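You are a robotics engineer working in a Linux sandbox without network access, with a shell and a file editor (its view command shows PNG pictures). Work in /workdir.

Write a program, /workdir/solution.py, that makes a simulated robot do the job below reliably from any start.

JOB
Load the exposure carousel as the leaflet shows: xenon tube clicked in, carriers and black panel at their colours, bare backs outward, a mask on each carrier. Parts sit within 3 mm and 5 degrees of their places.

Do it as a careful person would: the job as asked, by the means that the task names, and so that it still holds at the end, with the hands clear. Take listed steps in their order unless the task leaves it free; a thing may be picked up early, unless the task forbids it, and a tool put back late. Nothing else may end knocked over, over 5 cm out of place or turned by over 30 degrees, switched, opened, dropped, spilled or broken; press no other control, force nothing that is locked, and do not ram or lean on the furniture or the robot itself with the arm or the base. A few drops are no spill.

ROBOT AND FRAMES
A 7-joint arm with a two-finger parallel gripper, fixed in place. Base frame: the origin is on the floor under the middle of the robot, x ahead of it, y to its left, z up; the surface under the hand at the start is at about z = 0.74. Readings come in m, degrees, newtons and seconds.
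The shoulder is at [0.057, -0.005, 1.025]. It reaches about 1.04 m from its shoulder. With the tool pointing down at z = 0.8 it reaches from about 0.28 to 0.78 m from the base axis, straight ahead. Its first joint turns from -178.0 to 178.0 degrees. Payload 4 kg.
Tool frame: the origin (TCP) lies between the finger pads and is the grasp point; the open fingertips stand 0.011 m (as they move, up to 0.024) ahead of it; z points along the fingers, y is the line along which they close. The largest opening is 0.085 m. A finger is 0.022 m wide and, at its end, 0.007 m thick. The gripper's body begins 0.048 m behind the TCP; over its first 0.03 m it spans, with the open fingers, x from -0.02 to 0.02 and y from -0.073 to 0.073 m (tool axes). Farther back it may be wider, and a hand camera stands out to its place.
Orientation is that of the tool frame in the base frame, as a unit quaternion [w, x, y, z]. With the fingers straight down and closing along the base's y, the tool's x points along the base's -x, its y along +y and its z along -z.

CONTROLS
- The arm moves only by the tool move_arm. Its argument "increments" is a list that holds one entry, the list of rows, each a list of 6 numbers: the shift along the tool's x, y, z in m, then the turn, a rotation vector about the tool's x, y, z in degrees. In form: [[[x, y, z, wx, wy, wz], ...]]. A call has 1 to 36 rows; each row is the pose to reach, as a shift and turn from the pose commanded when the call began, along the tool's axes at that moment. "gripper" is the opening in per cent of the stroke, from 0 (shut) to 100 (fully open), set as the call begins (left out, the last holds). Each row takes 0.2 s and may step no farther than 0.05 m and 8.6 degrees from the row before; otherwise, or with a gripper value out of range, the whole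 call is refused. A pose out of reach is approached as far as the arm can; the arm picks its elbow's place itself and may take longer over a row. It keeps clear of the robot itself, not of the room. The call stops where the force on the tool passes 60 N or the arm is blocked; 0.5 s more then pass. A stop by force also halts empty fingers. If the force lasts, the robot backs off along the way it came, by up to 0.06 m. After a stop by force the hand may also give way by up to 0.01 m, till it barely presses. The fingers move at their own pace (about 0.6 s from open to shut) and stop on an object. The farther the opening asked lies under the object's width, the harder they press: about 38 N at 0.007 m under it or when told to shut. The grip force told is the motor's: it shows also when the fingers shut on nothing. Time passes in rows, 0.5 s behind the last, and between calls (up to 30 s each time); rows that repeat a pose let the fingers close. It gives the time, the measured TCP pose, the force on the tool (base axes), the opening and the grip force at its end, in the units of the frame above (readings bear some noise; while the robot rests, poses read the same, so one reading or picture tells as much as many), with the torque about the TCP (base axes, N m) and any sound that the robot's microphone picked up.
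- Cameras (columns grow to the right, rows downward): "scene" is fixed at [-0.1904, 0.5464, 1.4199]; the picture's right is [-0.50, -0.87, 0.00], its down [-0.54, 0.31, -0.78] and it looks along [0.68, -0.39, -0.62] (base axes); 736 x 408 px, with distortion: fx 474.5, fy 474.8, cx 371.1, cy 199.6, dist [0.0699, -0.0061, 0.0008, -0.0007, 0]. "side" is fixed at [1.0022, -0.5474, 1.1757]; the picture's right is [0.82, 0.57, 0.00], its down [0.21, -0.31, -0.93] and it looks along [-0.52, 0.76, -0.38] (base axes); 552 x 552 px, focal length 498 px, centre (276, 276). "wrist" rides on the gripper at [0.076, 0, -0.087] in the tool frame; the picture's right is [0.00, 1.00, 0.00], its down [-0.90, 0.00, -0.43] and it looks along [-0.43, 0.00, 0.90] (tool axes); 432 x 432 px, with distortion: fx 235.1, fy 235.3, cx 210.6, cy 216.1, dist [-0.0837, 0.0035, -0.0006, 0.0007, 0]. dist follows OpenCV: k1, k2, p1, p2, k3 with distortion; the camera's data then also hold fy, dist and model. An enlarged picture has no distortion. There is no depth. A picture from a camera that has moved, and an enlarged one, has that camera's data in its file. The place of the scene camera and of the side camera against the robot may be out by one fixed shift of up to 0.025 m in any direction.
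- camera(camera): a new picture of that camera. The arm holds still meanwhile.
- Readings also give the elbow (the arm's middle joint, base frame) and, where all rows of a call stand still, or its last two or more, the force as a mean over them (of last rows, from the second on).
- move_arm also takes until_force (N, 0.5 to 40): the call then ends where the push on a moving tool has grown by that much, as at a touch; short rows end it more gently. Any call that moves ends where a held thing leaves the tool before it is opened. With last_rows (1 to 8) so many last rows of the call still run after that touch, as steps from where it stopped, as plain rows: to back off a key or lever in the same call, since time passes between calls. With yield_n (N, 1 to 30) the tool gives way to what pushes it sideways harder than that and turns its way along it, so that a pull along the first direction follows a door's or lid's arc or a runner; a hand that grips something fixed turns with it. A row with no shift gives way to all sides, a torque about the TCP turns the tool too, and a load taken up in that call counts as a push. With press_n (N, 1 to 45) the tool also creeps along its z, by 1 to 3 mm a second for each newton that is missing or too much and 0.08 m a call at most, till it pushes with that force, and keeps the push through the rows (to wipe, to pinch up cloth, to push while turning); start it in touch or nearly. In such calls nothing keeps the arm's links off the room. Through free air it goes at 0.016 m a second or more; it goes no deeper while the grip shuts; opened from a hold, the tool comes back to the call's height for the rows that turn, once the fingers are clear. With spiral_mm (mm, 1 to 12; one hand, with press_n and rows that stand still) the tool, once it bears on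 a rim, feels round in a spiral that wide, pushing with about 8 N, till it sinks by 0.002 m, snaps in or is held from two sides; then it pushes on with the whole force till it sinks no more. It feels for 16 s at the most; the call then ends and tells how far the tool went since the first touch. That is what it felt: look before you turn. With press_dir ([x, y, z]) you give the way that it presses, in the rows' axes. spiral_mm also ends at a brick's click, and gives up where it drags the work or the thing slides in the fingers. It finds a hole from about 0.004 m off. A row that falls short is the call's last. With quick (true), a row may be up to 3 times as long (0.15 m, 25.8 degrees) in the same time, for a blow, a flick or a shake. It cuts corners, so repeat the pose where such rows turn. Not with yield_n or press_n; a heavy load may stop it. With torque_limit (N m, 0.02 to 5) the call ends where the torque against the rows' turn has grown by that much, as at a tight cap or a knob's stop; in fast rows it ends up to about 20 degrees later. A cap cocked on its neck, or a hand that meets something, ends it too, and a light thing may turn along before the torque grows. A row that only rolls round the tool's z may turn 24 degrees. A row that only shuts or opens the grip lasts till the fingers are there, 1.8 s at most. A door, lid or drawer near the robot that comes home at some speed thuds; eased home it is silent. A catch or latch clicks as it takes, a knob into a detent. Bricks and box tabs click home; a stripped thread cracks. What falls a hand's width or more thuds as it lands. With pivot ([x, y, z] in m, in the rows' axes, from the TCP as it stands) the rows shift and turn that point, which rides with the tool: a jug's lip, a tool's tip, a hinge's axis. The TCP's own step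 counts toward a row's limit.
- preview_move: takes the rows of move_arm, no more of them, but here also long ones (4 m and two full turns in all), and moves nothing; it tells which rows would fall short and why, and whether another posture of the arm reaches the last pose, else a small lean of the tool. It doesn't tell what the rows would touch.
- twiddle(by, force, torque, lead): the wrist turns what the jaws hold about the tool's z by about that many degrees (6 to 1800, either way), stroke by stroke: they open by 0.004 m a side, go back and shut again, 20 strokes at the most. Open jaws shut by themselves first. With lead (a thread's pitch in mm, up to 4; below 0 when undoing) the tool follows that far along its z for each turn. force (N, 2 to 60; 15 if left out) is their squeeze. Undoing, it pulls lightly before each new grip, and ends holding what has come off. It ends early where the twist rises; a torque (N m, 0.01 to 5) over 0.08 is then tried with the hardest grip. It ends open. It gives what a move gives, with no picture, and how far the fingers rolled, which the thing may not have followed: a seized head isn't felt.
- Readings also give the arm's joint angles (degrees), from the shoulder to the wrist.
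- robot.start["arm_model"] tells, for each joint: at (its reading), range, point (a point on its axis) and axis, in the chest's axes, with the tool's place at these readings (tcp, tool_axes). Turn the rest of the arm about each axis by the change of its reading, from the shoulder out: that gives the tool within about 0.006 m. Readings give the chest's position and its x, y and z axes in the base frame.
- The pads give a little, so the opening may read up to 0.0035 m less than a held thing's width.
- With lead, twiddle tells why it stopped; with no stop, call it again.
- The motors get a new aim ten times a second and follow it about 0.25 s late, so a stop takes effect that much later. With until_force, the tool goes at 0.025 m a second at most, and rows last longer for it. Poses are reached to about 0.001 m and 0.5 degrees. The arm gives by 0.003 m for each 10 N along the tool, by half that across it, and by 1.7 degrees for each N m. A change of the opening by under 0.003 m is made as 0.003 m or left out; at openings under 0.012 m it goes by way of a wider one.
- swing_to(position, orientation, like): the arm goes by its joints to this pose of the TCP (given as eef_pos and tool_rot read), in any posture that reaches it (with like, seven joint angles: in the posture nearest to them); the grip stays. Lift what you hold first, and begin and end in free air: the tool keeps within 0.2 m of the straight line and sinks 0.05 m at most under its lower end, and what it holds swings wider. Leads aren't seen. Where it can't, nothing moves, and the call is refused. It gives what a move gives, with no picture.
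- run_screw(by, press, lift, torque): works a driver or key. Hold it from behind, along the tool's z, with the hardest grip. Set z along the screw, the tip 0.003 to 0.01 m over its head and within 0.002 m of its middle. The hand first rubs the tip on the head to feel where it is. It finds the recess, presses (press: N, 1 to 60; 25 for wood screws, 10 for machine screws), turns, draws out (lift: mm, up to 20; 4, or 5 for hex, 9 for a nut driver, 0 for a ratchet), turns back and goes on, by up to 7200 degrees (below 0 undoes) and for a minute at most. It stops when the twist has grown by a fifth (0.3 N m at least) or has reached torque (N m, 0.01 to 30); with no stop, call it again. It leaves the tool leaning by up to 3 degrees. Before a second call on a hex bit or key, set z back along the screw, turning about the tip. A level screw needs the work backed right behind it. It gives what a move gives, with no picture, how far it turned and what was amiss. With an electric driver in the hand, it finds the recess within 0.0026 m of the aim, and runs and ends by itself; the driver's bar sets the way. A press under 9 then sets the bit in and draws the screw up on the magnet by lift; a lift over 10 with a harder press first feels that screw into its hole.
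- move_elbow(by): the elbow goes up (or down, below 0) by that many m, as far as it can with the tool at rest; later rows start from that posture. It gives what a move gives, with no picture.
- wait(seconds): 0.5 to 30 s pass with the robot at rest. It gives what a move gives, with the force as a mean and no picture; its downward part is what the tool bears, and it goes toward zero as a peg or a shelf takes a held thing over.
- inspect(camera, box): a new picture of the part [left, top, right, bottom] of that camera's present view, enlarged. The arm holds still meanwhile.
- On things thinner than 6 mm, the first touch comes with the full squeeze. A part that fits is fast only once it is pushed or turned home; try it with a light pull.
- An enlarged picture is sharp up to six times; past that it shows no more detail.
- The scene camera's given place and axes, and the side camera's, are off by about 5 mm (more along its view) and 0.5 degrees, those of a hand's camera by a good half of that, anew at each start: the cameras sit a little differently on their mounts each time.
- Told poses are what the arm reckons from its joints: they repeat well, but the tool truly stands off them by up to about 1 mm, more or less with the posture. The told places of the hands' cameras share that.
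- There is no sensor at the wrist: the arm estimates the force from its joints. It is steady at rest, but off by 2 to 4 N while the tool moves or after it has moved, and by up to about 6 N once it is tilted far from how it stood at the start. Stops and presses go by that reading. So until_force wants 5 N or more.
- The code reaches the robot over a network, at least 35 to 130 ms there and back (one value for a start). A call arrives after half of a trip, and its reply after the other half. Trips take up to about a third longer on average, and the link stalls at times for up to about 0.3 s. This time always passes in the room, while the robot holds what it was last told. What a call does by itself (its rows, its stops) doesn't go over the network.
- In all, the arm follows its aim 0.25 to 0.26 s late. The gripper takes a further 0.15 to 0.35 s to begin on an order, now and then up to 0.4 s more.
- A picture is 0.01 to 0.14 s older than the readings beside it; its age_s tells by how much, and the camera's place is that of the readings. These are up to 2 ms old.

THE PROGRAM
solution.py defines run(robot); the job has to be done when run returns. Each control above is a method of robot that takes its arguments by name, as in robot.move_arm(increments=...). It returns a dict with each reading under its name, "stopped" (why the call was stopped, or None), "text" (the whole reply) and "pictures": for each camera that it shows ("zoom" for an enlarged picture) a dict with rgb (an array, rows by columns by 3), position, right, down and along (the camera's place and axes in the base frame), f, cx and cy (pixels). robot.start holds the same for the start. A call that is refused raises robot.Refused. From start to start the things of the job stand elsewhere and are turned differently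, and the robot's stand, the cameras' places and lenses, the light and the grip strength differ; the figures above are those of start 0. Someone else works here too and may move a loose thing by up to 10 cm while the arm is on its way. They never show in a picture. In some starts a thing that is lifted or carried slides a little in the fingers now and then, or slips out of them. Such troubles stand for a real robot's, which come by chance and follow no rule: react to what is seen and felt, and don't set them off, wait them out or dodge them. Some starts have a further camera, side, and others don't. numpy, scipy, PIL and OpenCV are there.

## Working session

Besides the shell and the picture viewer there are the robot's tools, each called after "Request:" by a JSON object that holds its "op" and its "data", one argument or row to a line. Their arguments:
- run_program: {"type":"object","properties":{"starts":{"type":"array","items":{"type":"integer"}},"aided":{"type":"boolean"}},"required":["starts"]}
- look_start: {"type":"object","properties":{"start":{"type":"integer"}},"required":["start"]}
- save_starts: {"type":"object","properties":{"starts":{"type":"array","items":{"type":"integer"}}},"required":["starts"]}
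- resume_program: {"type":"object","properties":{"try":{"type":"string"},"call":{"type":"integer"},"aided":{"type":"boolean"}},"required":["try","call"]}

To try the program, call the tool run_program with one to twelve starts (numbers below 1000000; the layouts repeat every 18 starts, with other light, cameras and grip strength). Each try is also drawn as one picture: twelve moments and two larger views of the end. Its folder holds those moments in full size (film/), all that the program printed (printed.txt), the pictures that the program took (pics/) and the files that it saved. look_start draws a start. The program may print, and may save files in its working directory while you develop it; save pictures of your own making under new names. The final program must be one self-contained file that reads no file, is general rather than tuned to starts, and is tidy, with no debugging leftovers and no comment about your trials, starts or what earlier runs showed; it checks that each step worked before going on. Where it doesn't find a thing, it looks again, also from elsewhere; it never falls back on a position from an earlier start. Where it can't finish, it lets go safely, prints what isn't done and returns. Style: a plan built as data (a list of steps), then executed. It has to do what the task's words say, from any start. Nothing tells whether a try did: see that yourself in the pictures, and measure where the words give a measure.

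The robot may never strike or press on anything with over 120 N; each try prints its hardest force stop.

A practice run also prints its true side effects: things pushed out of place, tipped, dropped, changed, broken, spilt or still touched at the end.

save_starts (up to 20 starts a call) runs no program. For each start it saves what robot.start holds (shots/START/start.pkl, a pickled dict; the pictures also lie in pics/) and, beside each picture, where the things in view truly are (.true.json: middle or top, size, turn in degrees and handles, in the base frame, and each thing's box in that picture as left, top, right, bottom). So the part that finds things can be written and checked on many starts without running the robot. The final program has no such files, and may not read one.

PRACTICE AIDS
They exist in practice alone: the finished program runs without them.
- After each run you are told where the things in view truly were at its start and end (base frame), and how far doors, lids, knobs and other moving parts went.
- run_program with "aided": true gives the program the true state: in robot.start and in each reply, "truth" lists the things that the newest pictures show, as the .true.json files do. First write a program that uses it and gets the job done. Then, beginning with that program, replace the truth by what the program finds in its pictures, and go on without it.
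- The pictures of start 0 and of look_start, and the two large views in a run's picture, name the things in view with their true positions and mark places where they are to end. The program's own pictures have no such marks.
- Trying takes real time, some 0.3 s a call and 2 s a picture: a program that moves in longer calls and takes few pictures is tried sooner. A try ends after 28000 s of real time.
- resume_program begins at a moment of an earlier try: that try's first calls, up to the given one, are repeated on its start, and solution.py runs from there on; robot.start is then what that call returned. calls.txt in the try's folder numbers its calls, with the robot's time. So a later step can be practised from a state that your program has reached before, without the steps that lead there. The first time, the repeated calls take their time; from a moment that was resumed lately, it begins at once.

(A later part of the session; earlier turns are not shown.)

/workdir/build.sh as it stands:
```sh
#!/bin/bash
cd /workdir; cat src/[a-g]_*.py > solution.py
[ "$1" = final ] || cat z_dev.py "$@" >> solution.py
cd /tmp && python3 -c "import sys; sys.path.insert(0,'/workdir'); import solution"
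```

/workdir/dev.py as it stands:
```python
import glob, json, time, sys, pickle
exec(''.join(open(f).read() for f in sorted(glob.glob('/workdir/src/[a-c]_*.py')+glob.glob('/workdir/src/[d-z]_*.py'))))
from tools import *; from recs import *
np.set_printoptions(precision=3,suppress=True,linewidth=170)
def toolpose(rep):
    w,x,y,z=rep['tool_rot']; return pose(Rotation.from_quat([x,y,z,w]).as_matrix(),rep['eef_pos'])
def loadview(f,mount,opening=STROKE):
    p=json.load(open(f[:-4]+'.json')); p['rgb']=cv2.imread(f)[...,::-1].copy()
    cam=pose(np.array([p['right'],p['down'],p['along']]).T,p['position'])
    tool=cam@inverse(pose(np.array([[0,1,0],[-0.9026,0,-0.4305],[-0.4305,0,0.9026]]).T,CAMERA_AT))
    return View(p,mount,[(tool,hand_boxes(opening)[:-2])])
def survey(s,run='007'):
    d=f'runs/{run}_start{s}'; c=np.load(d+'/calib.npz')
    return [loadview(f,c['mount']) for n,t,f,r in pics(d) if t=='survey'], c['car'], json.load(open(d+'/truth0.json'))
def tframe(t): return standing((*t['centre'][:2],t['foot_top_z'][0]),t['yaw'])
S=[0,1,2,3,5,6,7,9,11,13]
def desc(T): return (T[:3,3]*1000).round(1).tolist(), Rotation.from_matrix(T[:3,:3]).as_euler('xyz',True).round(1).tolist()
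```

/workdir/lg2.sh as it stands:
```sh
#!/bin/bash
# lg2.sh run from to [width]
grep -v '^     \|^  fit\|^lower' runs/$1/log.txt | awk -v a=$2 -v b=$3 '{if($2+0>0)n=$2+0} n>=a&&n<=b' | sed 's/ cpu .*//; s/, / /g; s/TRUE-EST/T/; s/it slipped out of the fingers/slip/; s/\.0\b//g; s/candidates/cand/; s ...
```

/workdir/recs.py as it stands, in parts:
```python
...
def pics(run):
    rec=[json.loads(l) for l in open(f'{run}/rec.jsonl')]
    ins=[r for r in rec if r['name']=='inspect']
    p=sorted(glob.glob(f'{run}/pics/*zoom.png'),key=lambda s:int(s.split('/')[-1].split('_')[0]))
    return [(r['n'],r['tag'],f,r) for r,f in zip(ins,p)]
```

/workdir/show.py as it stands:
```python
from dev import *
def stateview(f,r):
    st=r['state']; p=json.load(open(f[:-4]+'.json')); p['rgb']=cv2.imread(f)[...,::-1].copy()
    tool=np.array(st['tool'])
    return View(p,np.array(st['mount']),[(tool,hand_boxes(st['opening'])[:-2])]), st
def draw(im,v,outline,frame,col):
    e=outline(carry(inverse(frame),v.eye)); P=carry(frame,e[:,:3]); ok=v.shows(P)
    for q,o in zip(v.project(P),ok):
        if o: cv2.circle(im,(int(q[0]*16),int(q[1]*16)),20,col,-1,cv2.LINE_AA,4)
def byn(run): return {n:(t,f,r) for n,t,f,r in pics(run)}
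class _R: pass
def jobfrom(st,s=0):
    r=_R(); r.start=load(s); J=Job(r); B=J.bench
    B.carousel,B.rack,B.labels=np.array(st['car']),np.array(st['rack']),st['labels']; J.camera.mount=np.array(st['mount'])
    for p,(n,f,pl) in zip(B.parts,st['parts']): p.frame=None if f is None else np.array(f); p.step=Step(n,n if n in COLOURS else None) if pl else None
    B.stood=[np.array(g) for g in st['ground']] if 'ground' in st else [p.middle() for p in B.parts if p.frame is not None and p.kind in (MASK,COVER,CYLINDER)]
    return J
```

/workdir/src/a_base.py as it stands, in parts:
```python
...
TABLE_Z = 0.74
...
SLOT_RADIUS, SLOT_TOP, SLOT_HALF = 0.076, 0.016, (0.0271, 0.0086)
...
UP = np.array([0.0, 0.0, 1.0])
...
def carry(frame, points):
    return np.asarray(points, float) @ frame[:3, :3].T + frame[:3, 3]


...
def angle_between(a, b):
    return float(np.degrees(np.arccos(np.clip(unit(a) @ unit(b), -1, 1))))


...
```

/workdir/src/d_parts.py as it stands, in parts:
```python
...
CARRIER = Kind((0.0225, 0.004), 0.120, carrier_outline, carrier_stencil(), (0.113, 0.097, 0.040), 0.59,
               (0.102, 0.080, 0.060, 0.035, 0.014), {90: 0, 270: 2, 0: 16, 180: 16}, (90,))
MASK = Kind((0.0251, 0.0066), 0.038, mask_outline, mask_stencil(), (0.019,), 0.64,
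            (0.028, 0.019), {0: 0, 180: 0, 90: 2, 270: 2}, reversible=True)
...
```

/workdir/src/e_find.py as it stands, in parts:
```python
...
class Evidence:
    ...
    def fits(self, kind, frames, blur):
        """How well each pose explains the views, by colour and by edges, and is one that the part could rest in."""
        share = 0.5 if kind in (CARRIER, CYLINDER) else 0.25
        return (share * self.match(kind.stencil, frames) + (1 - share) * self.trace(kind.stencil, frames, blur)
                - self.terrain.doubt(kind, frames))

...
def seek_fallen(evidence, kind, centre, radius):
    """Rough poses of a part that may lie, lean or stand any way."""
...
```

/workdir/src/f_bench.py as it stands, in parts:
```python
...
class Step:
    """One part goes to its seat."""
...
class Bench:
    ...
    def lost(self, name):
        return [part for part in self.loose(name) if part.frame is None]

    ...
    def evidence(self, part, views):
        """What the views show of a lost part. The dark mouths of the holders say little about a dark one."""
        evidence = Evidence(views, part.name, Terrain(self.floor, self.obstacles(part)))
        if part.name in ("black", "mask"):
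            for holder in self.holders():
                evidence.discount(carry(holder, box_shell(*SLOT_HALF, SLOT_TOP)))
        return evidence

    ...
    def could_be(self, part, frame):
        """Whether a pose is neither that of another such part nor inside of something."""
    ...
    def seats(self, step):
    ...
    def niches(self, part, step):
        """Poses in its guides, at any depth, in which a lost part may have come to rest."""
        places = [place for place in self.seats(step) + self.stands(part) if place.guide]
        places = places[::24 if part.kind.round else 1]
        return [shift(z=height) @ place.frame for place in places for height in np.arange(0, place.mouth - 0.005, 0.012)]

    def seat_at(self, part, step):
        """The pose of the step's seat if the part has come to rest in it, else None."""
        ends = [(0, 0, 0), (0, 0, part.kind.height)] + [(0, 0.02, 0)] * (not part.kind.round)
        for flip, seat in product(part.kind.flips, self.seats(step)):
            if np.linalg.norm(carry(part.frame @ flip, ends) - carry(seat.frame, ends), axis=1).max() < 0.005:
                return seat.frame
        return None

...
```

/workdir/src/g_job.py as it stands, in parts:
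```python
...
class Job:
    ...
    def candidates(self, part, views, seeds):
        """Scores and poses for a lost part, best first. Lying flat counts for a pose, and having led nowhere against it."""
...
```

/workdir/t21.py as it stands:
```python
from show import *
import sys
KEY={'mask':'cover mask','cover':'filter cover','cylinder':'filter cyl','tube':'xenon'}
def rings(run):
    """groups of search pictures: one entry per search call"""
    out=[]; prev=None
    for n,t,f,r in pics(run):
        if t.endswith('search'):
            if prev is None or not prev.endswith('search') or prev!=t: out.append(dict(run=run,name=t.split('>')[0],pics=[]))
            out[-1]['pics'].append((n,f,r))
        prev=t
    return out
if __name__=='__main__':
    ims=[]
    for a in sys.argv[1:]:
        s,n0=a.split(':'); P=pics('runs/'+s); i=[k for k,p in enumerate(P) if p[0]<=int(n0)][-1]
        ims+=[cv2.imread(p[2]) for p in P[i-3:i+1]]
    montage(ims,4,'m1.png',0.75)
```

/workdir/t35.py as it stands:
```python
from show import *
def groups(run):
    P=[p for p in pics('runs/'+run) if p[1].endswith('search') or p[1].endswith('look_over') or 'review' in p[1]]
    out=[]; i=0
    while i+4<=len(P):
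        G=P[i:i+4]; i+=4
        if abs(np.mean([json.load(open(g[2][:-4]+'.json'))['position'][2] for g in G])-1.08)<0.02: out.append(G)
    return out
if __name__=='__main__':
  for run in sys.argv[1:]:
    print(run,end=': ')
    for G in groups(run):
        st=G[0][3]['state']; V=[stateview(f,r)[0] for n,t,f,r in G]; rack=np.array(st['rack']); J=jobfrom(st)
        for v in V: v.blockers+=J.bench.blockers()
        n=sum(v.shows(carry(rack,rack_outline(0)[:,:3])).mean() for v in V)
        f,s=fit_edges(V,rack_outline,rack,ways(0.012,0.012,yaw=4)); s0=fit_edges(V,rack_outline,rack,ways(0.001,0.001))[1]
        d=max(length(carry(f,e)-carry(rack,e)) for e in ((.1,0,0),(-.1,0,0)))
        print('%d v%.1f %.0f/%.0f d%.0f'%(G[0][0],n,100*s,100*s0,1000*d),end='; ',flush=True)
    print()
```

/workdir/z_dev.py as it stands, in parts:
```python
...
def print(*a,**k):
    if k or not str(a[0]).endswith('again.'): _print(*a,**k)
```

```bash
cd /workdir; cat src/a_base.py src/b_arm.py
```

```text
"""Load the exposure carousel: xenon tube, filter cylinder, cover, carriers, black panel, masks.

Lengths are in metres and angles in degrees. Poses are 4 x 4 matrices. A part's frame lies in the
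middle of its foot, z up and x along its width; a carrier's bare back faces its +y.
"""
from contextlib import contextmanager, suppress
from dataclasses import dataclass, replace
from functools import cached_property
from itertools import combinations, islice, product

import cv2
import numpy as np
from scipy.ndimage import map_coordinates, maximum_filter
from scipy.optimize import least_squares, linear_sum_assignment
from scipy.sparse.csgraph import dijkstra
from scipy.spatial import Delaunay, cKDTree
from scipy.spatial.transform import Rotation

TABLE_Z = 0.74
PLATE, PLATE_RADIUS = 0.010, 0.113
SLOT_RADIUS, SLOT_TOP, SLOT_HALF = 0.076, 0.016, (0.0271, 0.0086)
LABEL_OUT, LABEL_IN, LABEL_HALF = 0.105, 0.087, 0.018
SOCKET_RADIUS, SOCKET_TOP = 0.014, 0.014
RING_TOP, COVER_PLUG = 0.008, 0.008
RACK_PLACES = [(0.066 * (i - 1.5), y) for y, count in ((-0.04, 3), (0.04, 4)) for i in range(count)]
RACK_TUBE, RACK_HALF = (0.099, -0.04), (0.135, 0.060)
HEAD, FABRIC = 0.014, (0.019, 0.020, 0.1015)    # a carrier's coloured head; its fabric's half width, foot and top
LEAN = 6.0                      # how far a carrier can lean in a holder
HUES = {"red": 357, "orange": 26, "yellow": 49, "green": 130, "blue": 220, "purple": 278}
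COLOURS = [*HUES, "black"]
STROKE = 0.085
TRAVEL_Z = TABLE_Z + 0.190      # the empty hand clears the loaded carousel
CARRY_Z = TABLE_Z + 0.050       # the foot of a carried part clears the masks and holders on the bench
BERTH = 0.008                   # the room left between a carried part, or the hand, and taller things
UP = np.array([0.0, 0.0, 1.0])


class Trouble(Exception):
    """A step did not go as meant."""


class Astray(Trouble):
    """A part is not where it was taken to be."""


# ---------------------------------------------------------------- geometry

def pose(rotation=np.eye(3), position=(0, 0, 0)):
    result = np.eye(4)
    result[:3, :3], result[:3, 3] = rotation, position
    return result


def shift(x=0.0, y=0.0, z=0.0):
    return pose(position=(x, y, z))


def turn(axis, angle):
    return pose(Rotation.from_euler(axis, angle, degrees=True).as_matrix())


def standing(position, yaw=0.0):
    return shift(*position) @ turn("z", yaw)


def twist(values):
    """The pose of a small shift and rotation vector (radians)."""
    return pose(Rotation.from_rotvec(values[3:]).as_matrix(), values[:3])


def inverse(frame):
    return pose(frame[:3, :3].T, -frame[:3, :3].T @ frame[:3, 3])


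def carry(frame, points):
    return np.asarray(points, float) @ frame[:3, :3].T + frame[:3, 3]


def length(vector):
    return float(np.linalg.norm(vector))


def unit(vectors):
    return vectors / (np.linalg.norm(vectors, axis=-1, keepdims=True) + 1e-12)


def wrap(angle):
    return (angle + 180.0) % 360.0 - 180.0


def bearing(vector):
    return float(np.degrees(np.arctan2(vector[1], vector[0])))


def heading(angle):
    return np.array([np.cos(np.radians(angle)), np.sin(np.radians(angle)), 0.0])


def on_plane(points):
    """The points' places on the bench as complex numbers."""
    return np.asarray(points)[..., 0] + 1j * np.asarray(points)[..., 1]


def angle_between(a, b):
    return float(np.degrees(np.arccos(np.clip(unit(a) @ unit(b), -1, 1))))


def pointing_down(yaw, tilt=0.0):
    """Tool orientation with its camera side toward yaw and the fingers tilted to that side."""
    return turn("z", yaw) @ turn("x", 180) @ turn("y", tilt)


def slant(tool):
    return angle_between(tool[:3, 2], -UP)


def between(start, goal, step):
    """Poses on the straight way from start (left out) to goal, each within a row of the one before."""
    rotation = Rotation.from_matrix(start[:3, :3].T @ goal[:3, :3]).as_rotvec()
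    way = goal[:3, 3] - start[:3, 3]
    count = int(max(1, np.ceil(length(way) / step), np.ceil(np.degrees(length(rotation)) / 8.3)))
    return [pose(start[:3, :3] @ Rotation.from_rotvec(rotation * s).as_matrix(), start[:3, 3] + way * s)
            for s in np.arange(1, count + 1) / count]


def segment(a, b, count, margin=0.1):
    """Edge samples (point, tangent) along a line."""
    a, b = np.array(a, float), np.array(b, float)
    along = np.linspace(margin, 1 - margin, count)[:, None]
    return np.c_[a + along * (b - a), np.tile(unit(b - a), (count, 1))]


def circle(radius, z, count, centre=(0.0, 0.0)):
    a = np.arange(count) * 2 * np.pi / count
    return np.c_[centre[0] + radius * np.cos(a), centre[1] + radius * np.sin(a), np.full(count, z),
                 -np.sin(a), np.cos(a), np.zeros(count)]


def rectangle(half_x, half_y, z, count_x, count_y):
    corners = [(-half_x, -half_y, z), (half_x, -half_y, z), (half_x, half_y, z), (-half_x, half_y, z)]
    return np.vstack([segment(corners[i], corners[(i + 1) % 4], (count_x, count_y)[i % 2]) for i in range(4)])


def carry_edges(frame, edges):
    return np.c_[carry(frame, edges[:, :3]), edges[:, 3:] @ frame[:3, :3].T]


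def box_edges(eye, half_x, half_y, low, high, spacing):
    """The edges of a box that show from eye."""
    bounds = np.array([[-half_x, half_x], [-half_y, half_y], [low, high]])
    facing = np.c_[eye < bounds[:, 0], eye > bounds[:, 1]]
    edges = [np.zeros((0, 6))]
    for axis, first, second in product(range(3), (0, 1), (0, 1)):
        i, j = (axis + 1) % 3, (axis + 2) % 3
        if facing[i, first] or facing[j, second]:
            ends = np.zeros((2, 3))
            ends[:, axis], ends[:, i], ends[:, j] = bounds[axis], bounds[i, first], bounds[j, second]
            edges.append(segment(*ends, max(4, int(np.ptp(bounds[axis]) / spacing)), 0.15))
    return np.vstack(edges)


def flanks(eye, radius, low, high, count):
    """The two outline edges of a cylinder seen from eye."""
    distance = length(eye[:2])
    if distance < 1.05 * radius:
        return np.zeros((0, 6))
    spread = np.degrees(np.arccos(radius / distance))
    feet = [radius * heading(bearing(eye) + side * spread) for side in (-1, 1)]
    return np.vstack([segment(foot + [0, 0, low], foot + [0, 0, high], count) for foot in feet])


def near_half(edges, eye):
    return edges[np.sum(edges[:, :2] * (eye[:2] - edges[:, :2]), axis=1) > 0]


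def lattice(half_x, half_y, spacing):
    """Points that fill a level rectangle."""
    ticks = [np.linspace(-half, half, int(2 * half / spacing) + 2) for half in (half_x, half_y)]
    return np.array(list(product(*ticks, [0.0])))


def box_shell(half_x, half_y, height, spacing=0.005):
    outline = rectangle(half_x, half_y, 0, int(2 * half_x / spacing) + 2, int(2 * half_y / spacing) + 2)[:, :3]
    outline = np.vstack([outline, [(x, y, 0) for x in (-half_x, half_x) for y in (-half_y, half_y)]])
    return np.vstack([outline + [0, 0, z] for z in np.linspace(0, height, int(height / 0.012) + 2)])


def round_shell(radius, height, spacing=0.005):
    outline = circle(radius, 0, max(12, int(2 * np.pi * radius / spacing)))[:, :3]
    return np.vstack([outline + [0, 0, z] for z in np.linspace(0, height, int(height / 0.012) + 2)])


# ---------------------------------------------------------------- the hand's shape

CAMERA_AT = np.array([0.076, 0.0, -0.087])
CAMERA_AXES = np.array([[0.0, 1.0, 0.0], [-0.9026, 0.0, -0.4305], [-0.4305, 0.0, 0.9026]])


def fingertip(opening):
    """How far the fingertips stand ahead of the TCP."""
    return 0.0245 - 0.0565 * (1 - np.sqrt(1 - ((opening / 2 - 0.0055) / 0.0565) ** 2))


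def hand_boxes(opening):
    """Boxes (low and high corner, tool frame) round the hand; the last two lie behind the lens."""
    half, tip = opening / 2, fingertip(opening)
    finger = [((-0.011, half, tip - 0.038), (0.011, half + 0.007, tip)),
              ((-0.011, half, tip - 0.038), (0.011, half + 0.014, tip - 0.006)),
              ((-0.019, half, -0.048), (0.019, min(half + 0.032, 0.073), tip - 0.038)),
              ((-0.020, 0.0, -0.062), (0.020, min(half + 0.046, 0.073), -0.048)),
              ((-0.020, 0.0, -0.100), (0.020, 0.073, -0.062))]
    mirrored = [((low[0], -high[1], low[2]), (high[0], -low[1], high[2])) for low, high in finger]
    return np.array(finger + mirrored + [((-0.060, -0.045, -0.250), (0.040, 0.045, -0.070)),
                                         ((0.040, -0.022, -0.130), (0.105, 0.022, -0.078))])


def hand_points(opening):
    shares = np.array(list(product(np.linspace(0, 1, 5), repeat=3)))
    return np.vstack([low + shares * (high - low) for low, high in hand_boxes(opening)])


def lowest(tool, opening):
    """The height of the hand's lowest point."""
    boxes = hand_boxes(opening)
    return (carry(tool, boxes.mean(axis=1))[:, 2] - np.diff(boxes, axis=1)[:, 0] / 2 @ np.abs(tool[2, :3])).min()


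def overhang(tool, opening):
    """How far a slanted hand hangs below the level of upright fingertips."""
    return max(0.0, tool[2, 3] - fingertip(0) - lowest(tool, opening))


def clearance(tool, opening, points):
    """The least distance from the hand to any of the points."""
    boxes = hand_boxes(opening)
    local = carry(inverse(tool), points)
    local = local[((local > (-0.07, -0.083, -0.26)) & (local < (0.115, 0.083, 0.035))).all(axis=1)]
    outside = np.abs(local[:, None] - boxes.mean(axis=1)) - np.diff(boxes, axis=1)[:, 0] / 2
    gaps = np.linalg.norm(np.maximum(outside, 0), axis=2) + np.minimum(outside.max(axis=2), 0)
    return gaps.min(initial=0.01)


def hidden_by(frame, boxes, eye, points):
    """Which points have one of the boxes (given in frame) between themselves and eye."""
    back = inverse(frame)
    origin = carry(back, eye)
    rays = (carry(back, points) - origin)[:, None] + 1e-12
    a, b = (boxes[:, 0] - origin) / rays, (boxes[:, 1] - origin) / rays
    enter, leave = np.minimum(a, b).max(axis=2), np.maximum(a, b).min(axis=2)
    return ((enter < leave) & (enter < 1) & (leave > 0)).any(axis=1)


# ---------------------------------------------------------------- moving

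class Arm:
    """Moves the tool to poses in the base frame."""

    def __init__(self, robot):
        self.robot = robot
        model = robot.start["arm_model"]
        joints = np.array(model["point"]) + robot.start["chest position"]
        self.shoulder = np.array([*joints[0, :2], joints[1, 2]])
        self.upper, self.fore = length(joints[3] - joints[1]), length(joints[5] - joints[3])
        self.hand = length(np.array(model["tcp"]) - model["point"][5])
        self.holding = 0.0      # the opening at which the fingers hold a part
        self.sounds = ""
        self.read(robot.start)
        self.aim = self.tool

    def read(self, reply):
        w, x, y, z = reply["tool_rot"]
        self.tool = pose(Rotation.from_quat([x, y, z, w]).as_matrix(), reply["eef_pos"])
        self.opening, self.squeeze, self.push = reply["grip_width"], reply["gripper_force"], reply["wrist_force"][2]
        self.joints, self.elbow = np.array(reply["joint angles"]), np.array(reply["elbow"])
        self.sounds += str(reply.get("heard") or "")
        self.text = reply["text"].lower()
        if self.holding and (abs(self.opening - self.holding) > 0.004 or "left the tool" in self.text):
            self.holding, self.aim = 0.0, self.tool
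            raise Trouble("it slipped out of the fingers")

    def wrist(self, tool):
        return tool[:3, 3] - self.hand * tool[:3, 2] - self.shoulder

    def posture(self, tool):
        """Joint angles for a pose with the elbow straight up, and how far the arm is stretched."""
        wrist = self.wrist(tool)
        span, azimuth = length(wrist), bearing(wrist)
        bend = np.arccos(np.clip((span ** 2 - self.upper ** 2 - self.fore ** 2) / (2 * self.upper * self.fore), -1, 1))
        lean = np.arccos(wrist[2] / span) - np.arctan2(self.fore * np.sin(bend), self.upper + self.fore * np.cos(bend))
        forearm = np.sin(lean + bend) * heading(azimuth) + [0, 0, np.cos(lean + bend)]
        side, hinge = heading(azimuth + 90), unit(np.cross(forearm, tool[:3, 2]))
        roll = np.arctan2(-np.cross(side, hinge) @ forearm, side @ hinge)
        spin = np.arctan2(-hinge @ -tool[:3, 0], -hinge @ tool[:3, 1])
        joints = [azimuth, np.degrees(lean), 0, np.degrees(bend), np.degrees(roll),
                  angle_between(forearm, tool[:3, 2]), np.degrees(spin)]
        return np.array(joints), span

    def spare(self, tool):
        """How much reach is left at a pose; below zero it is out of easy reach."""
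        joints, span = self.posture(tool)
        return min(self.upper + self.fore - 0.008 - span, span - 0.26, (114 - joints[5]) * 0.003)

    def strain(self, tool):
        """A cost that grows as a pose nears the limits of the arm, or the line where its wrist flips over."""
        spare, (azimuth, *_, roll, bend, spin) = self.spare(tool), self.posture(tool)[0]
        fold = bend * (heading(roll)[0] + abs(heading(roll)[1]) / 2)
        if spare < -0.002 or fold < 8:
            return np.inf
        return np.maximum(0.0, [100 * (0.03 - spare), (20 - fold) / 3, (abs(spin) - 120) / 15, (abs(azimuth) - 98) / 2]).sum()

    def lifting(self, tool):
        """A cost that grows as the way up from a pose has to bend toward the shoulder."""
        return 400 * max(0.0, -self.spare(shift(z=max(0.0, TRAVEL_Z - tool[2, 3])) @ tool))

    def run_rows(self, poses, **options):
        """One call through the poses. Tells whether it got to the last one."""
        rows = []
        for goal in poses:
            step = inverse(self.aim) @ goal
            rows.append([*map(float, step[:3, 3]), *map(float, Rotation.from_matrix(step[:3, :3]).as_rotvec(True))])
        reply = self.robot.move_arm(increments=[rows], **options)
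        self.read(reply)
        arrived = not reply["stopped"] and "out of reach" not in self.text
        self.aim = poses[-1] if arrived and "press_n" not in options else self.tool
        return arrived

    def follow(self, poses, step=0.048, **options):
        poses = [row for start, goal in zip([self.aim, *poses], poses) for row in between(start, goal, step)]
        return all(self.run_rows(poses[i:i + 20], **options) for i in range(0, len(poses), 20))

    def line(self, goal, step=0.03, **options):
        """Go straight to a pose that is turned only a little from the present one."""
        return self.follow([goal], step, **options)

    def turning(self, goal):
        """The turn to a pose, the way round that the last joint allows: orientations by share, and its size.

        A slanted hand comes upright on its way through a wide turn.
        """
        start = self.aim
        spun = self.posture(start)[0]
        spun[6] = self.joints[6] + wrap(spun[6] - self.joints[6])
        wanted = self.posture(goal)[0]
        rough = wanted[6] - spun[6] + wrap(wanted[0] - spun[0])
        yaw = rough + wrap(bearing(goal[:3, 1]) - bearing(start[:3, 1]) - rough)
        rest = Rotation.from_matrix(start[:3, :3].T @ (turn("z", -yaw) @ goal)[:3, :3]).as_rotvec()

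        def turned(share):
            tool = turn("z", yaw * share) @ start @ twist(np.r_[0, 0, 0, rest * share])
            righting = np.radians(slant(tool)) * min(1.0, abs(yaw) / 60 * min(share, 1 - share))
            return (twist(np.r_[0, 0, 0, unit(np.cross(tool[:3, 2], -UP)) * righting]) @ tool)[:3, :3]

        return turned, abs(yaw) + np.degrees(length(rest))

    def thread(self, corners, goal):
        """Go from corner to corner with the TCP, turning as goal has it, if the reach allows that."""
        turned, angle = self.turning(goal)
        lengths = np.linalg.norm(np.diff(corners, axis=0), axis=1)
        progress = np.cumsum(np.r_[0, lengths]) / lengths.sum()

        def legs(shares):
            counts = np.ceil(np.maximum(lengths / 0.025, np.diff(shares) * angle / 7.5)).astype(int)
            return [[pose(turned(shares[i] + s * (shares[i + 1] - shares[i])), corners[i] + s * (corners[i + 1] - corners[i]))
                     for s in np.arange(1, count + 1) / count] for i, count in enumerate(counts) if count]

        def reach(choice):
            return min(0.0, *map(self.spare, sum(choice, [])))

        best = max((legs(progress ** power) for power in (1, 2, 5, 0.5, 0.2)), key=reach)
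        return reach(best) > -0.006 and all(self.follow([self.raised(tool, 0) for tool in leg]) for leg in best)

    def sweep(self, goal):
        """Cross free air to a pose."""
        start, (turned, angle) = self.aim, self.turning(goal)
        first, last = self.wrist(start), self.wrist(goal)
        way = length(last - first) + self.hand * np.radians(angle) * max(length(start[:2, 2]), length(goal[:2, 2]))
        count = int(max(1, np.ceil(way / 0.04), np.ceil(angle / 8)))
        poses = []
        for s in np.arange(1, count + 1) / count:
            position = self.shoulder + first + (last - first) * s + self.hand * turned(s)[:, 2]
            position[2] = start[2, 3] + (goal[2, 3] - start[2, 3]) * s
            poses.append(pose(turned(s), position))
        for _ in range(20):
            tight = [i for i, p in enumerate(poses[:-1]) if self.spare(p) < min(0, self.spare(start), self.spare(goal))]
            for i, j in product(tight, range(count - 1)):
                pull = 0.004 / len(tight) * np.sin(np.pi * (j + 1) / count) / np.sin(np.pi * (i + 1) / count)
                poses[j] = shift(*-pull * heading(bearing(self.wrist(poses[j])))) @ poses[j]
        return self.follow(poses)

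    def raised(self, tool, height):
        """The pose lifted to a height, and drawn toward the shoulder as far as the reach asks."""
        lifted = shift(z=max(0.0, height - tool[2, 3])) @ tool
        inward = shift(*-0.003 * heading(bearing(self.wrist(lifted))))
        for _ in range(70):
            if self.spare(lifted) >= -0.002 or length(self.wrist(lifted)) < 0.4:
                break
            lifted = inward @ lifted
        return lifted

    def column(self, tool, height):
        """The way up from a pose to a height: straight, as far as the reach allows."""
        step = 0.015 if self.holding else 0.025
        return [self.raised(tool, z) for z in np.linspace(tool[2, 3], height, int(np.ceil((height - tool[2, 3]) / step)) + 1)]

    def rise(self, height):
        if self.aim[2, 3] < height - 0.002:
            self.follow(self.column(self.aim, height)[1:])

    def swing(self, goal):
        """Go by the joints into the elbow-up posture at a pose."""
        x, y, z, w = Rotation.from_matrix(goal[:3, :3]).as_quat()
        like = np.clip(self.posture(goal)[0], -170, 170)
        try:
            reply = self.robot.swing_to(position=goal[:3, 3].tolist(), orientation=[float(v) for v in (w, x, y, z)],
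                                        like=like.tolist())
        except self.robot.Refused:
            return False
        self.read(reply)
        self.aim = self.tool if reply["stopped"] else goal
        return not reply["stopped"]

    def lift_elbow(self):
        """Bring the elbow back over the line from the shoulder to the wrist, if it has drifted aside."""
        if abs((self.elbow - self.shoulder) @ heading(bearing(self.wrist(self.tool)) + 90)) > 0.08:
            try:
                self.read(self.robot.move_elbow(by=0.2))
            except self.robot.Refused:
                pass

    def travel(self, goal, height=TRAVEL_Z):
        """Go to a pose with the TCP at least that high on the way across, and higher if the hand hangs below its fingertips."""
        height += max(overhang(tool, self.opening) for tool in (self.aim, goal))
        self.rise(height)
        if not self.holding:
            self.lift_elbow()
        way = self.column(goal, max(height, goal[2, 3]))[::-1]
        if self.joints[5] < 0 or not self.sweep(way[0]):
            self.rise(height + 0.07)
            if not (self.swing(self.raised(goal, height + 0.07)) and self.line(way[0])):
                raise Trouble("the arm did not get across")
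        self.descend(way[1:])

    def descend(self, poses):
        """Come down through the poses; among the things on the bench, slowly and ready to stop at a touch."""
        if poses and not self.follow(poses, **{"until_force": 15} if poses[-1][2, 3] < TRAVEL_Z - 0.001 else {}):
            raise Trouble("the hand did not get down to its place")

    def settle(self, goal, point=(0, 0, 0), within=0.0004):
        """Nudge the aim until the point that rides with the tool is where the goal has it."""
        for _ in range(4):
            miss = carry(goal, point) - carry(self.tool, point)
            if self.push > 10 or (length(miss[:2]) < within and abs(miss[2]) < 2 * within):
                break
            self.run_rows([shift(*np.clip(0.8 * miss, -0.004, 0.004)) @ self.aim])

    def open(self, opening):
        """Set the fingers and wait for them."""
        self.holding = 0.0
        self.run_rows([self.aim], gripper=100 * float(np.clip(opening / STROKE, 0, 1)))

    def close_on(self, width):
        """Grip a thing of that width. Tells whether it is there."""
        self.open(width - 0.008)
        self.run_rows([self.aim] * 2)
        if self.squeeze > 8 and abs(self.opening - width) < 0.004:
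            self.holding = self.opening
        return self.holding > 0
```

```bash
cd /workdir; ./build.sh; cat z_dev.py; cat t24.py; cat t14.py; cat lg.sh
```

```text
import json, time, functools, traceback
LOG=open('log.txt','w')
def desc(T): return None if T is None else ((T[:3,3]*1000).round(1).tolist(), Rotation.from_matrix(T[:3,:3]).as_euler('xyz',True).round(1).tolist())
def log(*a):
    print(*[np.round(x,4).tolist() if isinstance(x,np.ndarray) else (round(float(x),4) if isinstance(x,float) else x) for x in a],file=LOG,flush=True)
TAG=[]; ST={}; CAP=[1300]
class Rec:
    def __init__(s,r): s.r=r; s.start=r.start; s.Refused=r.Refused; s.n=0; s.truth=r.start.get('truth'); s.f=open('rec.jsonl','w'); json.dump(s.truth,open('truth0.json','w'))
    def __getattr__(s,name):
        def call(**kw):
            t=time.time(); s.n+=1
            if s.n>CAP[0]: raise SystemError('call cap')
            try: rep=getattr(s.r,name)(**kw)
            except s.Refused as e: log('REFUSED',s.n,name,str(e)[:400]); s.n-=1; raise
            if rep.get('truth'): s.truth=rep['truth']
            extra={k:v for k,v in rep.items() if k not in('text','truth','pictures','chest position','chest axes','elbow')}
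            J=ST.get('job'); state=None
            if name=='inspect' and J: state=dict(tool=J.arm.tool,opening=J.arm.opening,held=J.held,mount=J.camera.mount,car=J.bench.carousel,rack=J.bench.rack,labels=J.bench.labels,ground=J.bench.stood,parts=[(p.name,p.frame,p.step is not None) for p in J.bench.parts])
            s.f.write(json.dumps(dict(n=s.n,name=name,tag='/'.join(TAG),kw=kw if name!='move_arm' else None,rep=extra,state=state,truth=rep.get('truth') if name=='inspect' else None),default=lambda o:np.asarray(o).tolist())+'\n'); s.f.flush()
            if name!='inspect':
                odd={k:(v[:60] if isinstance(v,str) else v) for k,v in extra.items() if k not in('time','eef_pos','tool_rot','wrist_force','moment','grip_width','gripper_force','joint angles','mean force',"joints allow a turn about the tool's z of") and v is not None and not k.startswith('stopped in')}
                log('    ',s.n,name[:5],len(kw.get('increments',[[]])[0]),{k:round(v,1) for k,v in kw.items() if k not in('increments','position','orientation','like','press_dir')} or '',rep.get('time'),rep.get('eef_pos'),rep.get('wrist_force'),rep.get('grip_width'),rep.get('gripper_force'),[round(j) for j in rep.get('joint angles',[])],odd or '')
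            return rep
        return call
def truth_of(part):
    T=ST['rec'].truth
    if not T or part.frame is None: return ''
    key={'mask':'cover mask','cover':'filter cover','cylinder':'filter cyl','tube':'xenon'}.get(part.name,part.name)
    T=[t for t in T if t['name'].startswith(key)]
    if not T: return 'unseen'
    t=min(T,key=lambda t:length(np.array(t['centre'])-part.middle()))
    return 'TRUE-EST %s yaw %s/%.1f tilt %s'%(((np.array(t['centre'])-part.middle())*1000).round(1).tolist(),t['yaw'],bearing(part.frame[:3,0]),'%s/%.0f'%(t['tilt'],angle_between(part.frame[:3,2],UP)))
def trace(cls,name,before=None,after=None):
    f=getattr(cls,name)
    @functools.wraps(f)
    def g(self,*a,**k):
        TAG.append("t" if name=="transfer" else name if name!="perform" else str(a[0]).replace(' to the ','>').replace(' slot','')); t=time.process_time()
        try:
            if before: log(name,ST['rec'].n,*before(self,*a,**k))
            r=f(self,*a,**k)
            if after: log(name,ST['rec'].n,'->',*after(self,r,*a,**k),'cpu %.1f'%(time.process_time()-t))
            return r
        except Trouble as e:
            if not getattr(e,'told',0): log('!!',ST['rec'].n,'/'.join(TAG),e); e.told=1
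            raise
        finally: TAG.pop()
    setattr(cls,name,g)
trace(Job,'perform',before=lambda J,s:['=====',s])
trace(Job,'measure_carousel',after=lambda J,r,c:[r,desc(J.bench.carousel),desc(J.camera.mount)])
trace(Job,'take_stock',after=lambda J,r,*a,**k:[[(p.name,None) for p in J.bench.loose() if p.frame is None],[(p.name,desc(p.frame)) for p in J.bench.loose() if p.frame is not None and not p.upright()]])
trace(Bench,'next_move',after=lambda B,m,s:['DRAG',m.part.name,round(m.cost,1),desc(m.tool),m.way] if isinstance(m,Drag) else [m.grip.part.name,'cost %.1f+%.1f'%(m.grip.cost,m.cost-m.grip.cost),'spot',round(m.grip.pads[2,3],3),'side',round(bearing(m.grip.pads[:3,0])),'tilt %.0f'%slant(m.grip.hold),'slant %.0f/%.0f'%(slant(m.grip.part.frame@m.grip.flip@m.grip.hold),slant(m.place.frame@m.grip.hold)),'open',m.grip.opening,'rel',m.release,'final' if m.place.final else ('STAGE',desc(m.place.frame)),'from',desc(m.grip.part.frame)[0]])
trace(Job,'examine',after=lambda J,r,g:[truth_of(g.part)])
trace(Job,'search',after=lambda J,r,p,s:[p.name,desc(p.frame),truth_of(p)])
trace(Job,'candidates',after=lambda J,r,p,v,s:[len(v),[(round(float(a),2),[int(x) for x in 1000*carry(f,p.kind.height/2*UP)],int(angle_between(f[:3,2],UP))) for a,f in r[:3]]])
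trace(Job,'review'); trace(Job,'drag'); trace(Job,'look_over',after=lambda J,r,s:[desc(J.bench.rack),[(p.name,truth_of(p)) for p in J.bench.parts if p.kind is CARRIER and p.frame is not None and not p.upright() and p.frame[2,2]>.98]])
for n in ('pick','put','take_aim','put_back','click_in','measure_hold'): trace(Job,n)
trace(Job,'enter',after=lambda J,r,*a:[r])
trace(Job,'lower',after=lambda J,r,*a:[r])
trace(Job,'confirm',after=lambda J,r,p,s,t:[p.name,r,'' if p.step or not r else 'LEANS',truth_of(p)]); trace(Job,'transfer')
_fit=fit_edges
def fit_edges(views,outline,frame,*a,**k):
    f,s=_fit(views,outline,frame,*a,**k); log('  fit',ST['rec'].n,TAG[-1],round(s,2),*desc(inverse(frame)@f)); return f,s
_init=Job.__init__
def _i(self,robot): _init(self,robot); ST['job']=self
Job.__init__=_i
_run=run
def run(robot):
    ST['rec']=Rec(robot)
    try: _run(ST['rec'])
    except SystemError: log('CAP'); _print('call cap')
    except Exception: log('CRASH',traceback.format_exc()); raise
_print=print
def print(*a,**k):
    if k or not str(a[0]).endswith('again.'): _print(*a,**k)
from t21 import *
def cases(pat):
    for run in sorted(glob.glob(pat)):
        for g in rings(run):
            P=g['pics']; name=g['name']
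            if len(P)<8: continue
            st=P[0][2]['state']; known=[carry(np.array(q[1]),(0,0,KINDS[q[0]].height/2)) for q in st['parts'] if q[0]==name and q[1] is not None]
            T=[x for n,f,r in P[:8] for x in (r['truth'] or []) if x['name'].startswith(KEY.get(name,name)) and all(length(np.array(x['centre'])-k)>0.012 for k in known)]
            yield run,name,P,st,(T[-1] if T else None)
if __name__=='__main__':
  which=sys.argv[1].split(','); sel=sys.argv[3].split(',') if len(sys.argv)>3 else None
  for run,name,P,st,t in cases(sys.argv[2]):
    if not(name in which or 'carrier' in which and name in COLOURS) or sel and str(P[0][0]) not in sel: continue
    t0=time.time(); J=jobfrom(st); B=J.bench; k=KINDS[name]; part=B.lost(name)[0]
    V=[stateview(f,r)[0] for n,f,r in P[:8]]; spot=np.mean([v.eye for v in V[:4]],axis=0); spot[2]=TABLE_Z
    step=Step(name,name if k is CARRIER else None,mouth=SLOT_TOP); mid=lambda f:carry(f,k.height/2*UP)
    C=J.candidates(part,V[:4],seek_fallen(B.evidence(part,V[:4]),k,spot,0.18)+(B.niches(part,step) if k is not MASK else []))
    near=[f for s,f in C if length(f[:3,3]-C[0][1][:3,3])<0.07]
    C2=J.candidates(part,V[4:]+V[:4:2],near*2)
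    def d(C):
        C=distinct([f for s,f in C],np.array([s for s,f in C]),k.box[0]*(0,1,1),0.012)
        return ' '.join('%.0f(d%.0f t%.0f)'%(100*s,1000*length(mid(f)-t['centre']) if t else -1,angle_between(f[:3,2],UP)) for s,f in C[:2])
    print(run[5:8],run[14:],P[0][0],name[:3],'T%s'%(t and t['tilt']),d(C),'|',d(C2),'%.0fs'%(time.time()-t0),flush=True)
from show import *
COL=dict(red=(0,0,255),orange=(0,140,255),yellow=(0,200,200),green=(0,180,0),blue=(255,0,0),purple=(200,0,160),black=(0,0,0),mask=(200,200,0))
def sim(J,m):
    B=J.bench; p=m.grip.part; p.frame=p.frame@m.grip.flip; A=J.arm; A.aim=p.frame@m.grip.hold; A.joints=A.posture(A.aim)[0]; J.held=inverse(m.grip.hold)
    tool=shift(z=m.place.mouth+0.025)@m.place.frame@m.grip.hold
    if p.kind is MASK and m.place.final: tool=shift(*-0.05*heading(bearing(tool[:3,0])))@tool
    tool=A.raised(tool,0)
    turned=A.turning(tool)[0]; body=np.vstack([hand_points(m.grip.width),carry(J.held,p.kind.shell)]); body=np.vstack([body@turned(x).T for x in np.linspace(0,1,7)])
    c=B.route(p,body,A.aim[:3,3],tool[:3,3]); foot=(c[::2,2]+body[:,2].min()-.74)*1000
    R=[]; A.run_rows=lambda poses,**o:R.extend(poses) or setattr(A,'aim',poses[-1]) or True
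    A.rise(c[0,2]); c[0]=A.aim[:3,3]; ok=A.thread(c,tool); worst=max(A.strain(r) for r in R) if R else 0
    p.frame=m.place.frame
    return c,foot,ok,worst
if __name__=='__main__':
  ims=[]
  for s in (5,6,7,9):
    st=[r for n,t,f,r in pics(f'runs/010_start{s}') if 'examine' in t][0]['state']; st.pop('ground',None); J=jobfrom(st,s); B=J.bench
    o=B.obstacles(); a=np.full((520,520,3),255,np.uint8); ims.append(a); px=lambda p:(int((p[0]-0.03)*600),int((0.73-p[1])*600)); [cv2.circle(a,px(q),0,(150,150,150)) for q in o]; t=time.time()
    for step in make_plan(B):
        m=B.next_move(step); c,foot,ok,w=sim(J,m); m.grip.part.step=step
        print(step.part[:3],'%.0f'%m.cost,foot.round().astype(int).tolist(),'' if ok else 'HIGH','' if w<5 else 'w%.0f'%w,'' if m.place.final else 'STAGE',end=' ')
        for k in range(0,len(c),2): cv2.line(a,px(c[k]),px(c[k+1]),COL.get(step.part,(255,0,255)),1 if foot[k//2]<80 else 2,cv2.LINE_AA)
    print(round(time.time()-t))
  montage(ims,2,'m1.png')
#!/bin/bash
# mishaps and what followed
awk '/^!!|^FORCED|^GIVE|^REFUSED|^CRASH/{on=1} /^perform/{on=0; p=$0} on&&/^(!!|FORCED|GIVE|REFUSED|CRASH|search|candidates|next_move|examine|confirm|enter)/{print}' $1/log.txt | sed 's/ cpu .*//; s/, / /g; s/TRUE-EST/T/; s/it slipped out of the fingers/slip/' | cut -c1-${2:-170}
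```

```bash
cd /workdir; (time python3 t14.py) 2>&1 | tail -12 | cut -c1-600; (time python3 t24.py mask 'runs/015_start108') 2>&1 | tail
```

```text
tub 0 [50]    cyl 12 [50, 130]    cov 0 [50, 95, 160]    gre 4 [50, 50, 50, 50, 51]    yel 6 [50, 50, 50, 51]    blu 3 [50, 50, 51]    red 9 [50, 51]    pur 3 [51]    bla 4 [50, 50, 50, 135]    ora 3 [51]    mas 6 [50, 155]    mas 6 [50, 50, 83, 83, 155]    mas 6 [50, 83, 155]    mas 6 [50, 83, 155]    mas 6 [50, 50, 83, 155]    mas 15 [54, 85, 139, 154]    16
tub 0 [50, 50]    cyl 12 [50, 130]    cov 4 [50, 76, 104, 159]    gre 5 [50, 50, 50, 58]    yel 6 [50, 50, 50, 51]    blu 4 [50, 50, 50, 51]    red 9 [50, 50, 57]    pur 3 [51]    bla 4 [50, 50, 51]    ora 3 [51]    mas 6 [50, 83, 155]    mas 6 [50, 83, 155]    mas 6 [50, 155]    mas 8 [50, 83, 155]    mas 12 [52, 57, 151]    mas 13 [51, 73, 89, 144] HIGH   15
tub 0 [50]    cyl 12 [50, 130]    cov 0 [50, 65, 95, 160]    gre 4 [50, 50, 50, 50, 51]    blu 6 [50, 50, 57]    yel 6 [50, 51]    pur 6 [51]    red 10 [51]    ora 3 [51]    bla 3 [50, 51]    mas 9 [50, 50, 50, 83, 149]    mas 6 [50, 50, 50, 83, 155]    mas 6 [50, 83, 155]    mas 6 [50, 83, 155]    mas 6 [50, 83, 155]    mas 6 [50, 50, 50, 83, 155]    15
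tub 0 [50]    cyl 12 [50, 130]    cov 3 [50, 71, 100, 159]    gre 6 [139, 60, 60, 60]    yel 6 [50, 50, 50, 50, 51]    blu 3 [50, 57]    red 11 [50, 50, 51]    pur 3 [51]    bla 5 [50, 50, 51]    ora 7 [50, 58]    mas 6 [50, 50, 155]    mas 6 [50, 50, 50, 83, 155]    mas 6 [50, 50, 83, 155]    mas 6 [50, 155]    mas 9 [50, 59, 154]    mas 9 [52, 52, 52, 85, 151]    17

real	1m4.353s
user	1m15.652s
sys	0m0.252s
015 108 1089 mas TNone 61(d-1 t168) 60(d-1 t2) | 62(d-1 t11) 62(d-1 t169) 9s
015 108 1199 mas TNone 50(d-1 t8) 49(d-1 t173) | 53(d-1 t13) 52(d-1 t166) 7s

real	0m17.109s
user	0m16.521s
sys	0m0.473s
```

```bash
cd /workdir; ./lg2.sh 015_start108 640 720 200 | head -40; cat t21.py | head -30
```

```text
enter 647 -> False
enter 652 -> True
sits_right 658 -> False 
look_over 667 -> ([298.4 401.8 750] [0 0 -63.9]) []
cand 667 -> 4 [(0.5 [832 379 763] 13) (0.47 [820 387 763] 19) (0.46 [818 383 759] 4)]
cand 682 -> 6 [(0.41 [802 389 766] 17) (0.4 [801 389 766] 162) (0.4 [802 387 764] 164)]
look_over 691 -> ([298.4 401.8 750] [0 0 -63.9]) []
cand 691 -> 4 [(0.48 [821 387 762] 9) (0.47 [831 400 748] 93) (0.46 [832 383 761] 10)]
cand 706 -> 6 [(0.44 [788 382 768] 88) (0.44 [800 371 766] 158) (0.43 [793 371 768] 82)]
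look_over 716 -> ([298.4 401.8 750] [0 0 -63.9]) []
cand 716 -> 4 [(0.42 [354 376 773] 160) (0.36 [357 376 769] 0) (0.32 [354 375 769] 179)]
from show import *
import sys
KEY={'mask':'cover mask','cover':'filter cover','cylinder':'filter cyl','tube':'xenon'}
def rings(run):
    """groups of search pictures: one entry per search call"""
    out=[]; prev=None
    for n,t,f,r in pics(run):
        if t.endswith('search'):
            if prev is None or not prev.endswith('search') or prev!=t: out.append(dict(run=run,name=t.split('>')[0],pics=[]))
            out[-1]['pics'].append((n,f,r))
        prev=t
    return out
if __name__=='__main__':
    ims=[]
    for a in sys.argv[1:]:
        s,n0=a.split(':'); P=pics('runs/'+s); i=[k for k,p in enumerate(P) if p[0]<=int(n0)][-1]
        ims+=[cv2.imread(p[2]) for p in P[i-3:i+1]]
    montage(ims,4,'m1.png',0.75)
```

```bash
cd /workdir; cat > t45.py <<'E'
from t21 import *
run='runs/015_start108'
P=[(n,t,f,r) for n,t,f,r in pics(run) if 658<n<=667]
print([(n,t) for n,t,f,r in P])
st=P[0][3]['state']; J=jobfrom(st); B=J.bench
part=B.lost('mask')[0]
step=Step('mask','blue',seat=SLOT_TOP,mouth=CARRIER.height)
V=[stateview(f,r)[0] for n,t,f,r in P[-4:]]
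spot=np.mean([v.eye for v in V],axis=0); spot[2]=TABLE_Z
k=MASK
C=J.candidates(part,V,seek_fallen(B.evidence(part,V),k,spot,0.18)+B.niches(part,step))
mid=lambda f:carry(f,k.height/2*UP)
print([(round(s,2),(1000*mid(f)).round().tolist(),round(angle_between(f[:3,2],UP))) for s,f in C[:5]])
seat=B.seats(step)[0].frame
print('seat',(1000*mid(seat)).round(), B.could_be(part,seat), B.evidence(part,V).fits(k,np.array([seat]),0.001), k.sure)
part.frame=C[0][1]; print(B.seat_at(part,step))
E
python3 t45.py
```

```text
[(660, 'mask>blue/search/look_over'), (662, 'mask>blue/search/look_over'), (664, 'mask>blue/search/look_over'), (667, 'mask>blue/search/look_over')]
[(np.float64(0.56), [655.0, 255.0, 786.0], 180), (np.float64(0.56), [655.0, 255.0, 787.0], 1), (np.float64(0.55), [655.0, 255.0, 786.0], 179), (np.float64(0.55), [655.0, 255.0, 786.0], 1), (np.float64(0.51), [655.0, 256.0, 781.0], 177)]
seat [654. 255. 785.] True [0.477] 0.64
[[-0.329 -0.944  0.     0.654]
 [ 0.944 -0.329  0.     0.255]
 [ 0.     0.     1.     0.766]
 [ 0.     0.     0.     1.   ]]
```

```bash
cd /workdir; cat t44.py; cat t43.py | head -30; cat show.py | head -60
```

```text
from t35 import *
from collections import Counter
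C=Counter(); odd=[]
for run in sorted(glob.glob(sys.argv[1])):
    run=run[5:]
    for G in groups(run)[::2]:
        st=G[0][3]['state']; V=[stateview(f,r)[0] for n,t,f,r in G]; J=jobfrom(st); B=J.bench
        T={t['name'].split()[0]:t for g in G for t in g[3]['truth'] or []}
        for p in B.parts:
            if p.kind is CARRIER and B.in_holder(p,B.holders()) and p.name in T and length(np.array(T[p.name]['centre'])-p.middle())<0.012:
                if sum(v.shows(carry(p.frame,[(0,0,.12)]))[0] for v in V)<2: continue
                tr=T[p.name]['tilt']>=3
                a=angle_between(tipped(V,p)[:3,2],UP)>3
                up=standing(p.frame[:3,3],bearing(p.frame[:3,0]))
                W=[stateview(f,r)[0] for n,t,f,r in G]
                for w in W: w.blockers+=B.blockers(p)
                g,s=fit_edges(W,carrier_outline,up,ways(0.003,0.001,roll=7)); b=angle_between(g[:3,2],UP)>2.5
                C[p.name=='black',tr,a,b]+=1
                if a!=tr or b!=tr: odd.append('%s/%d %s T%d %d %d s%.0f'%(run[9:],G[0][0],p.name[:3],T[p.name]['tilt'],a,b,100*s))
print(C); print('; '.join(odd))
from show import *
ims=[]; worst=1
for run in sorted(glob.glob('runs/015_*')):
    for n,t,f,r in pics(run):
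        colour=t.split('>')[0]
        if not t.endswith('sits_right') or colour not in COLOURS: continue
        fr=jobfrom(r['state']).bench.slot(colour); v=stateview(f,r)[0]
        g,s=fit_edges([v],carrier_outline,fr,ways(x=0.003,y=0.001,roll=7),ways(z=0.0005,yaw=1))
        frames = [g @ flip @ turn("z", yaw) for flip in (np.eye(4), shift(z=CARRIER.height) @ turn("x", 180)) for yaw in (0, 180)]
        sc=Evidence([v], colour).match(CARRIER.stencil, np.array(frames))
        if colour=='black':
            print(run[14:],n,(100*sc).round(),(1000*carry(inverse(fr),v.eye)).round(),end='; ')
            if run[14:] in('100','104'): ims+=[v.rgb[...,::-1],cv2.cvtColor((255*np.nan_to_num(cue(v,'black'))).astype(np.uint8),cv2.COLOR_GRAY2BGR)]
        else: worst=min(worst,sc[0]-sc[1:].max())
print(worst); montage(ims,4,'m1.png',0.7)
from dev import *
def stateview(f,r):
    st=r['state']; p=json.load(open(f[:-4]+'.json')); p['rgb']=cv2.imread(f)[...,::-1].copy()
    tool=np.array(st['tool'])
    return View(p,np.array(st['mount']),[(tool,hand_boxes(st['opening'])[:-2])]), st
def draw(im,v,outline,frame,col):
    e=outline(carry(inverse(frame),v.eye)); P=carry(frame,e[:,:3]); ok=v.shows(P)
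    for q,o in zip(v.project(P),ok):
        if o: cv2.circle(im,(int(q[0]*16),int(q[1]*16)),20,col,-1,cv2.LINE_AA,4)
def byn(run): return {n:(t,f,r) for n,t,f,r in pics(run)}
class _R: pass
def jobfrom(st,s=0):
    r=_R(); r.start=load(s); J=Job(r); B=J.bench
    B.carousel,B.rack,B.labels=np.array(st['car']),np.array(st['rack']),st['labels']; J.camera.mount=np.array(st['mount'])
    for p,(n,f,pl) in zip(B.parts,st['parts']): p.frame=None if f is None else np.array(f); p.step=Step(n,n if n in COLOURS else None) if pl else None
    B.stood=[np.array(g) for g in st['ground']] if 'ground' in st else [p.middle() for p in B.parts if p.frame is not None and p.kind in (MASK,COVER,CYLINDER)]
    return J
```

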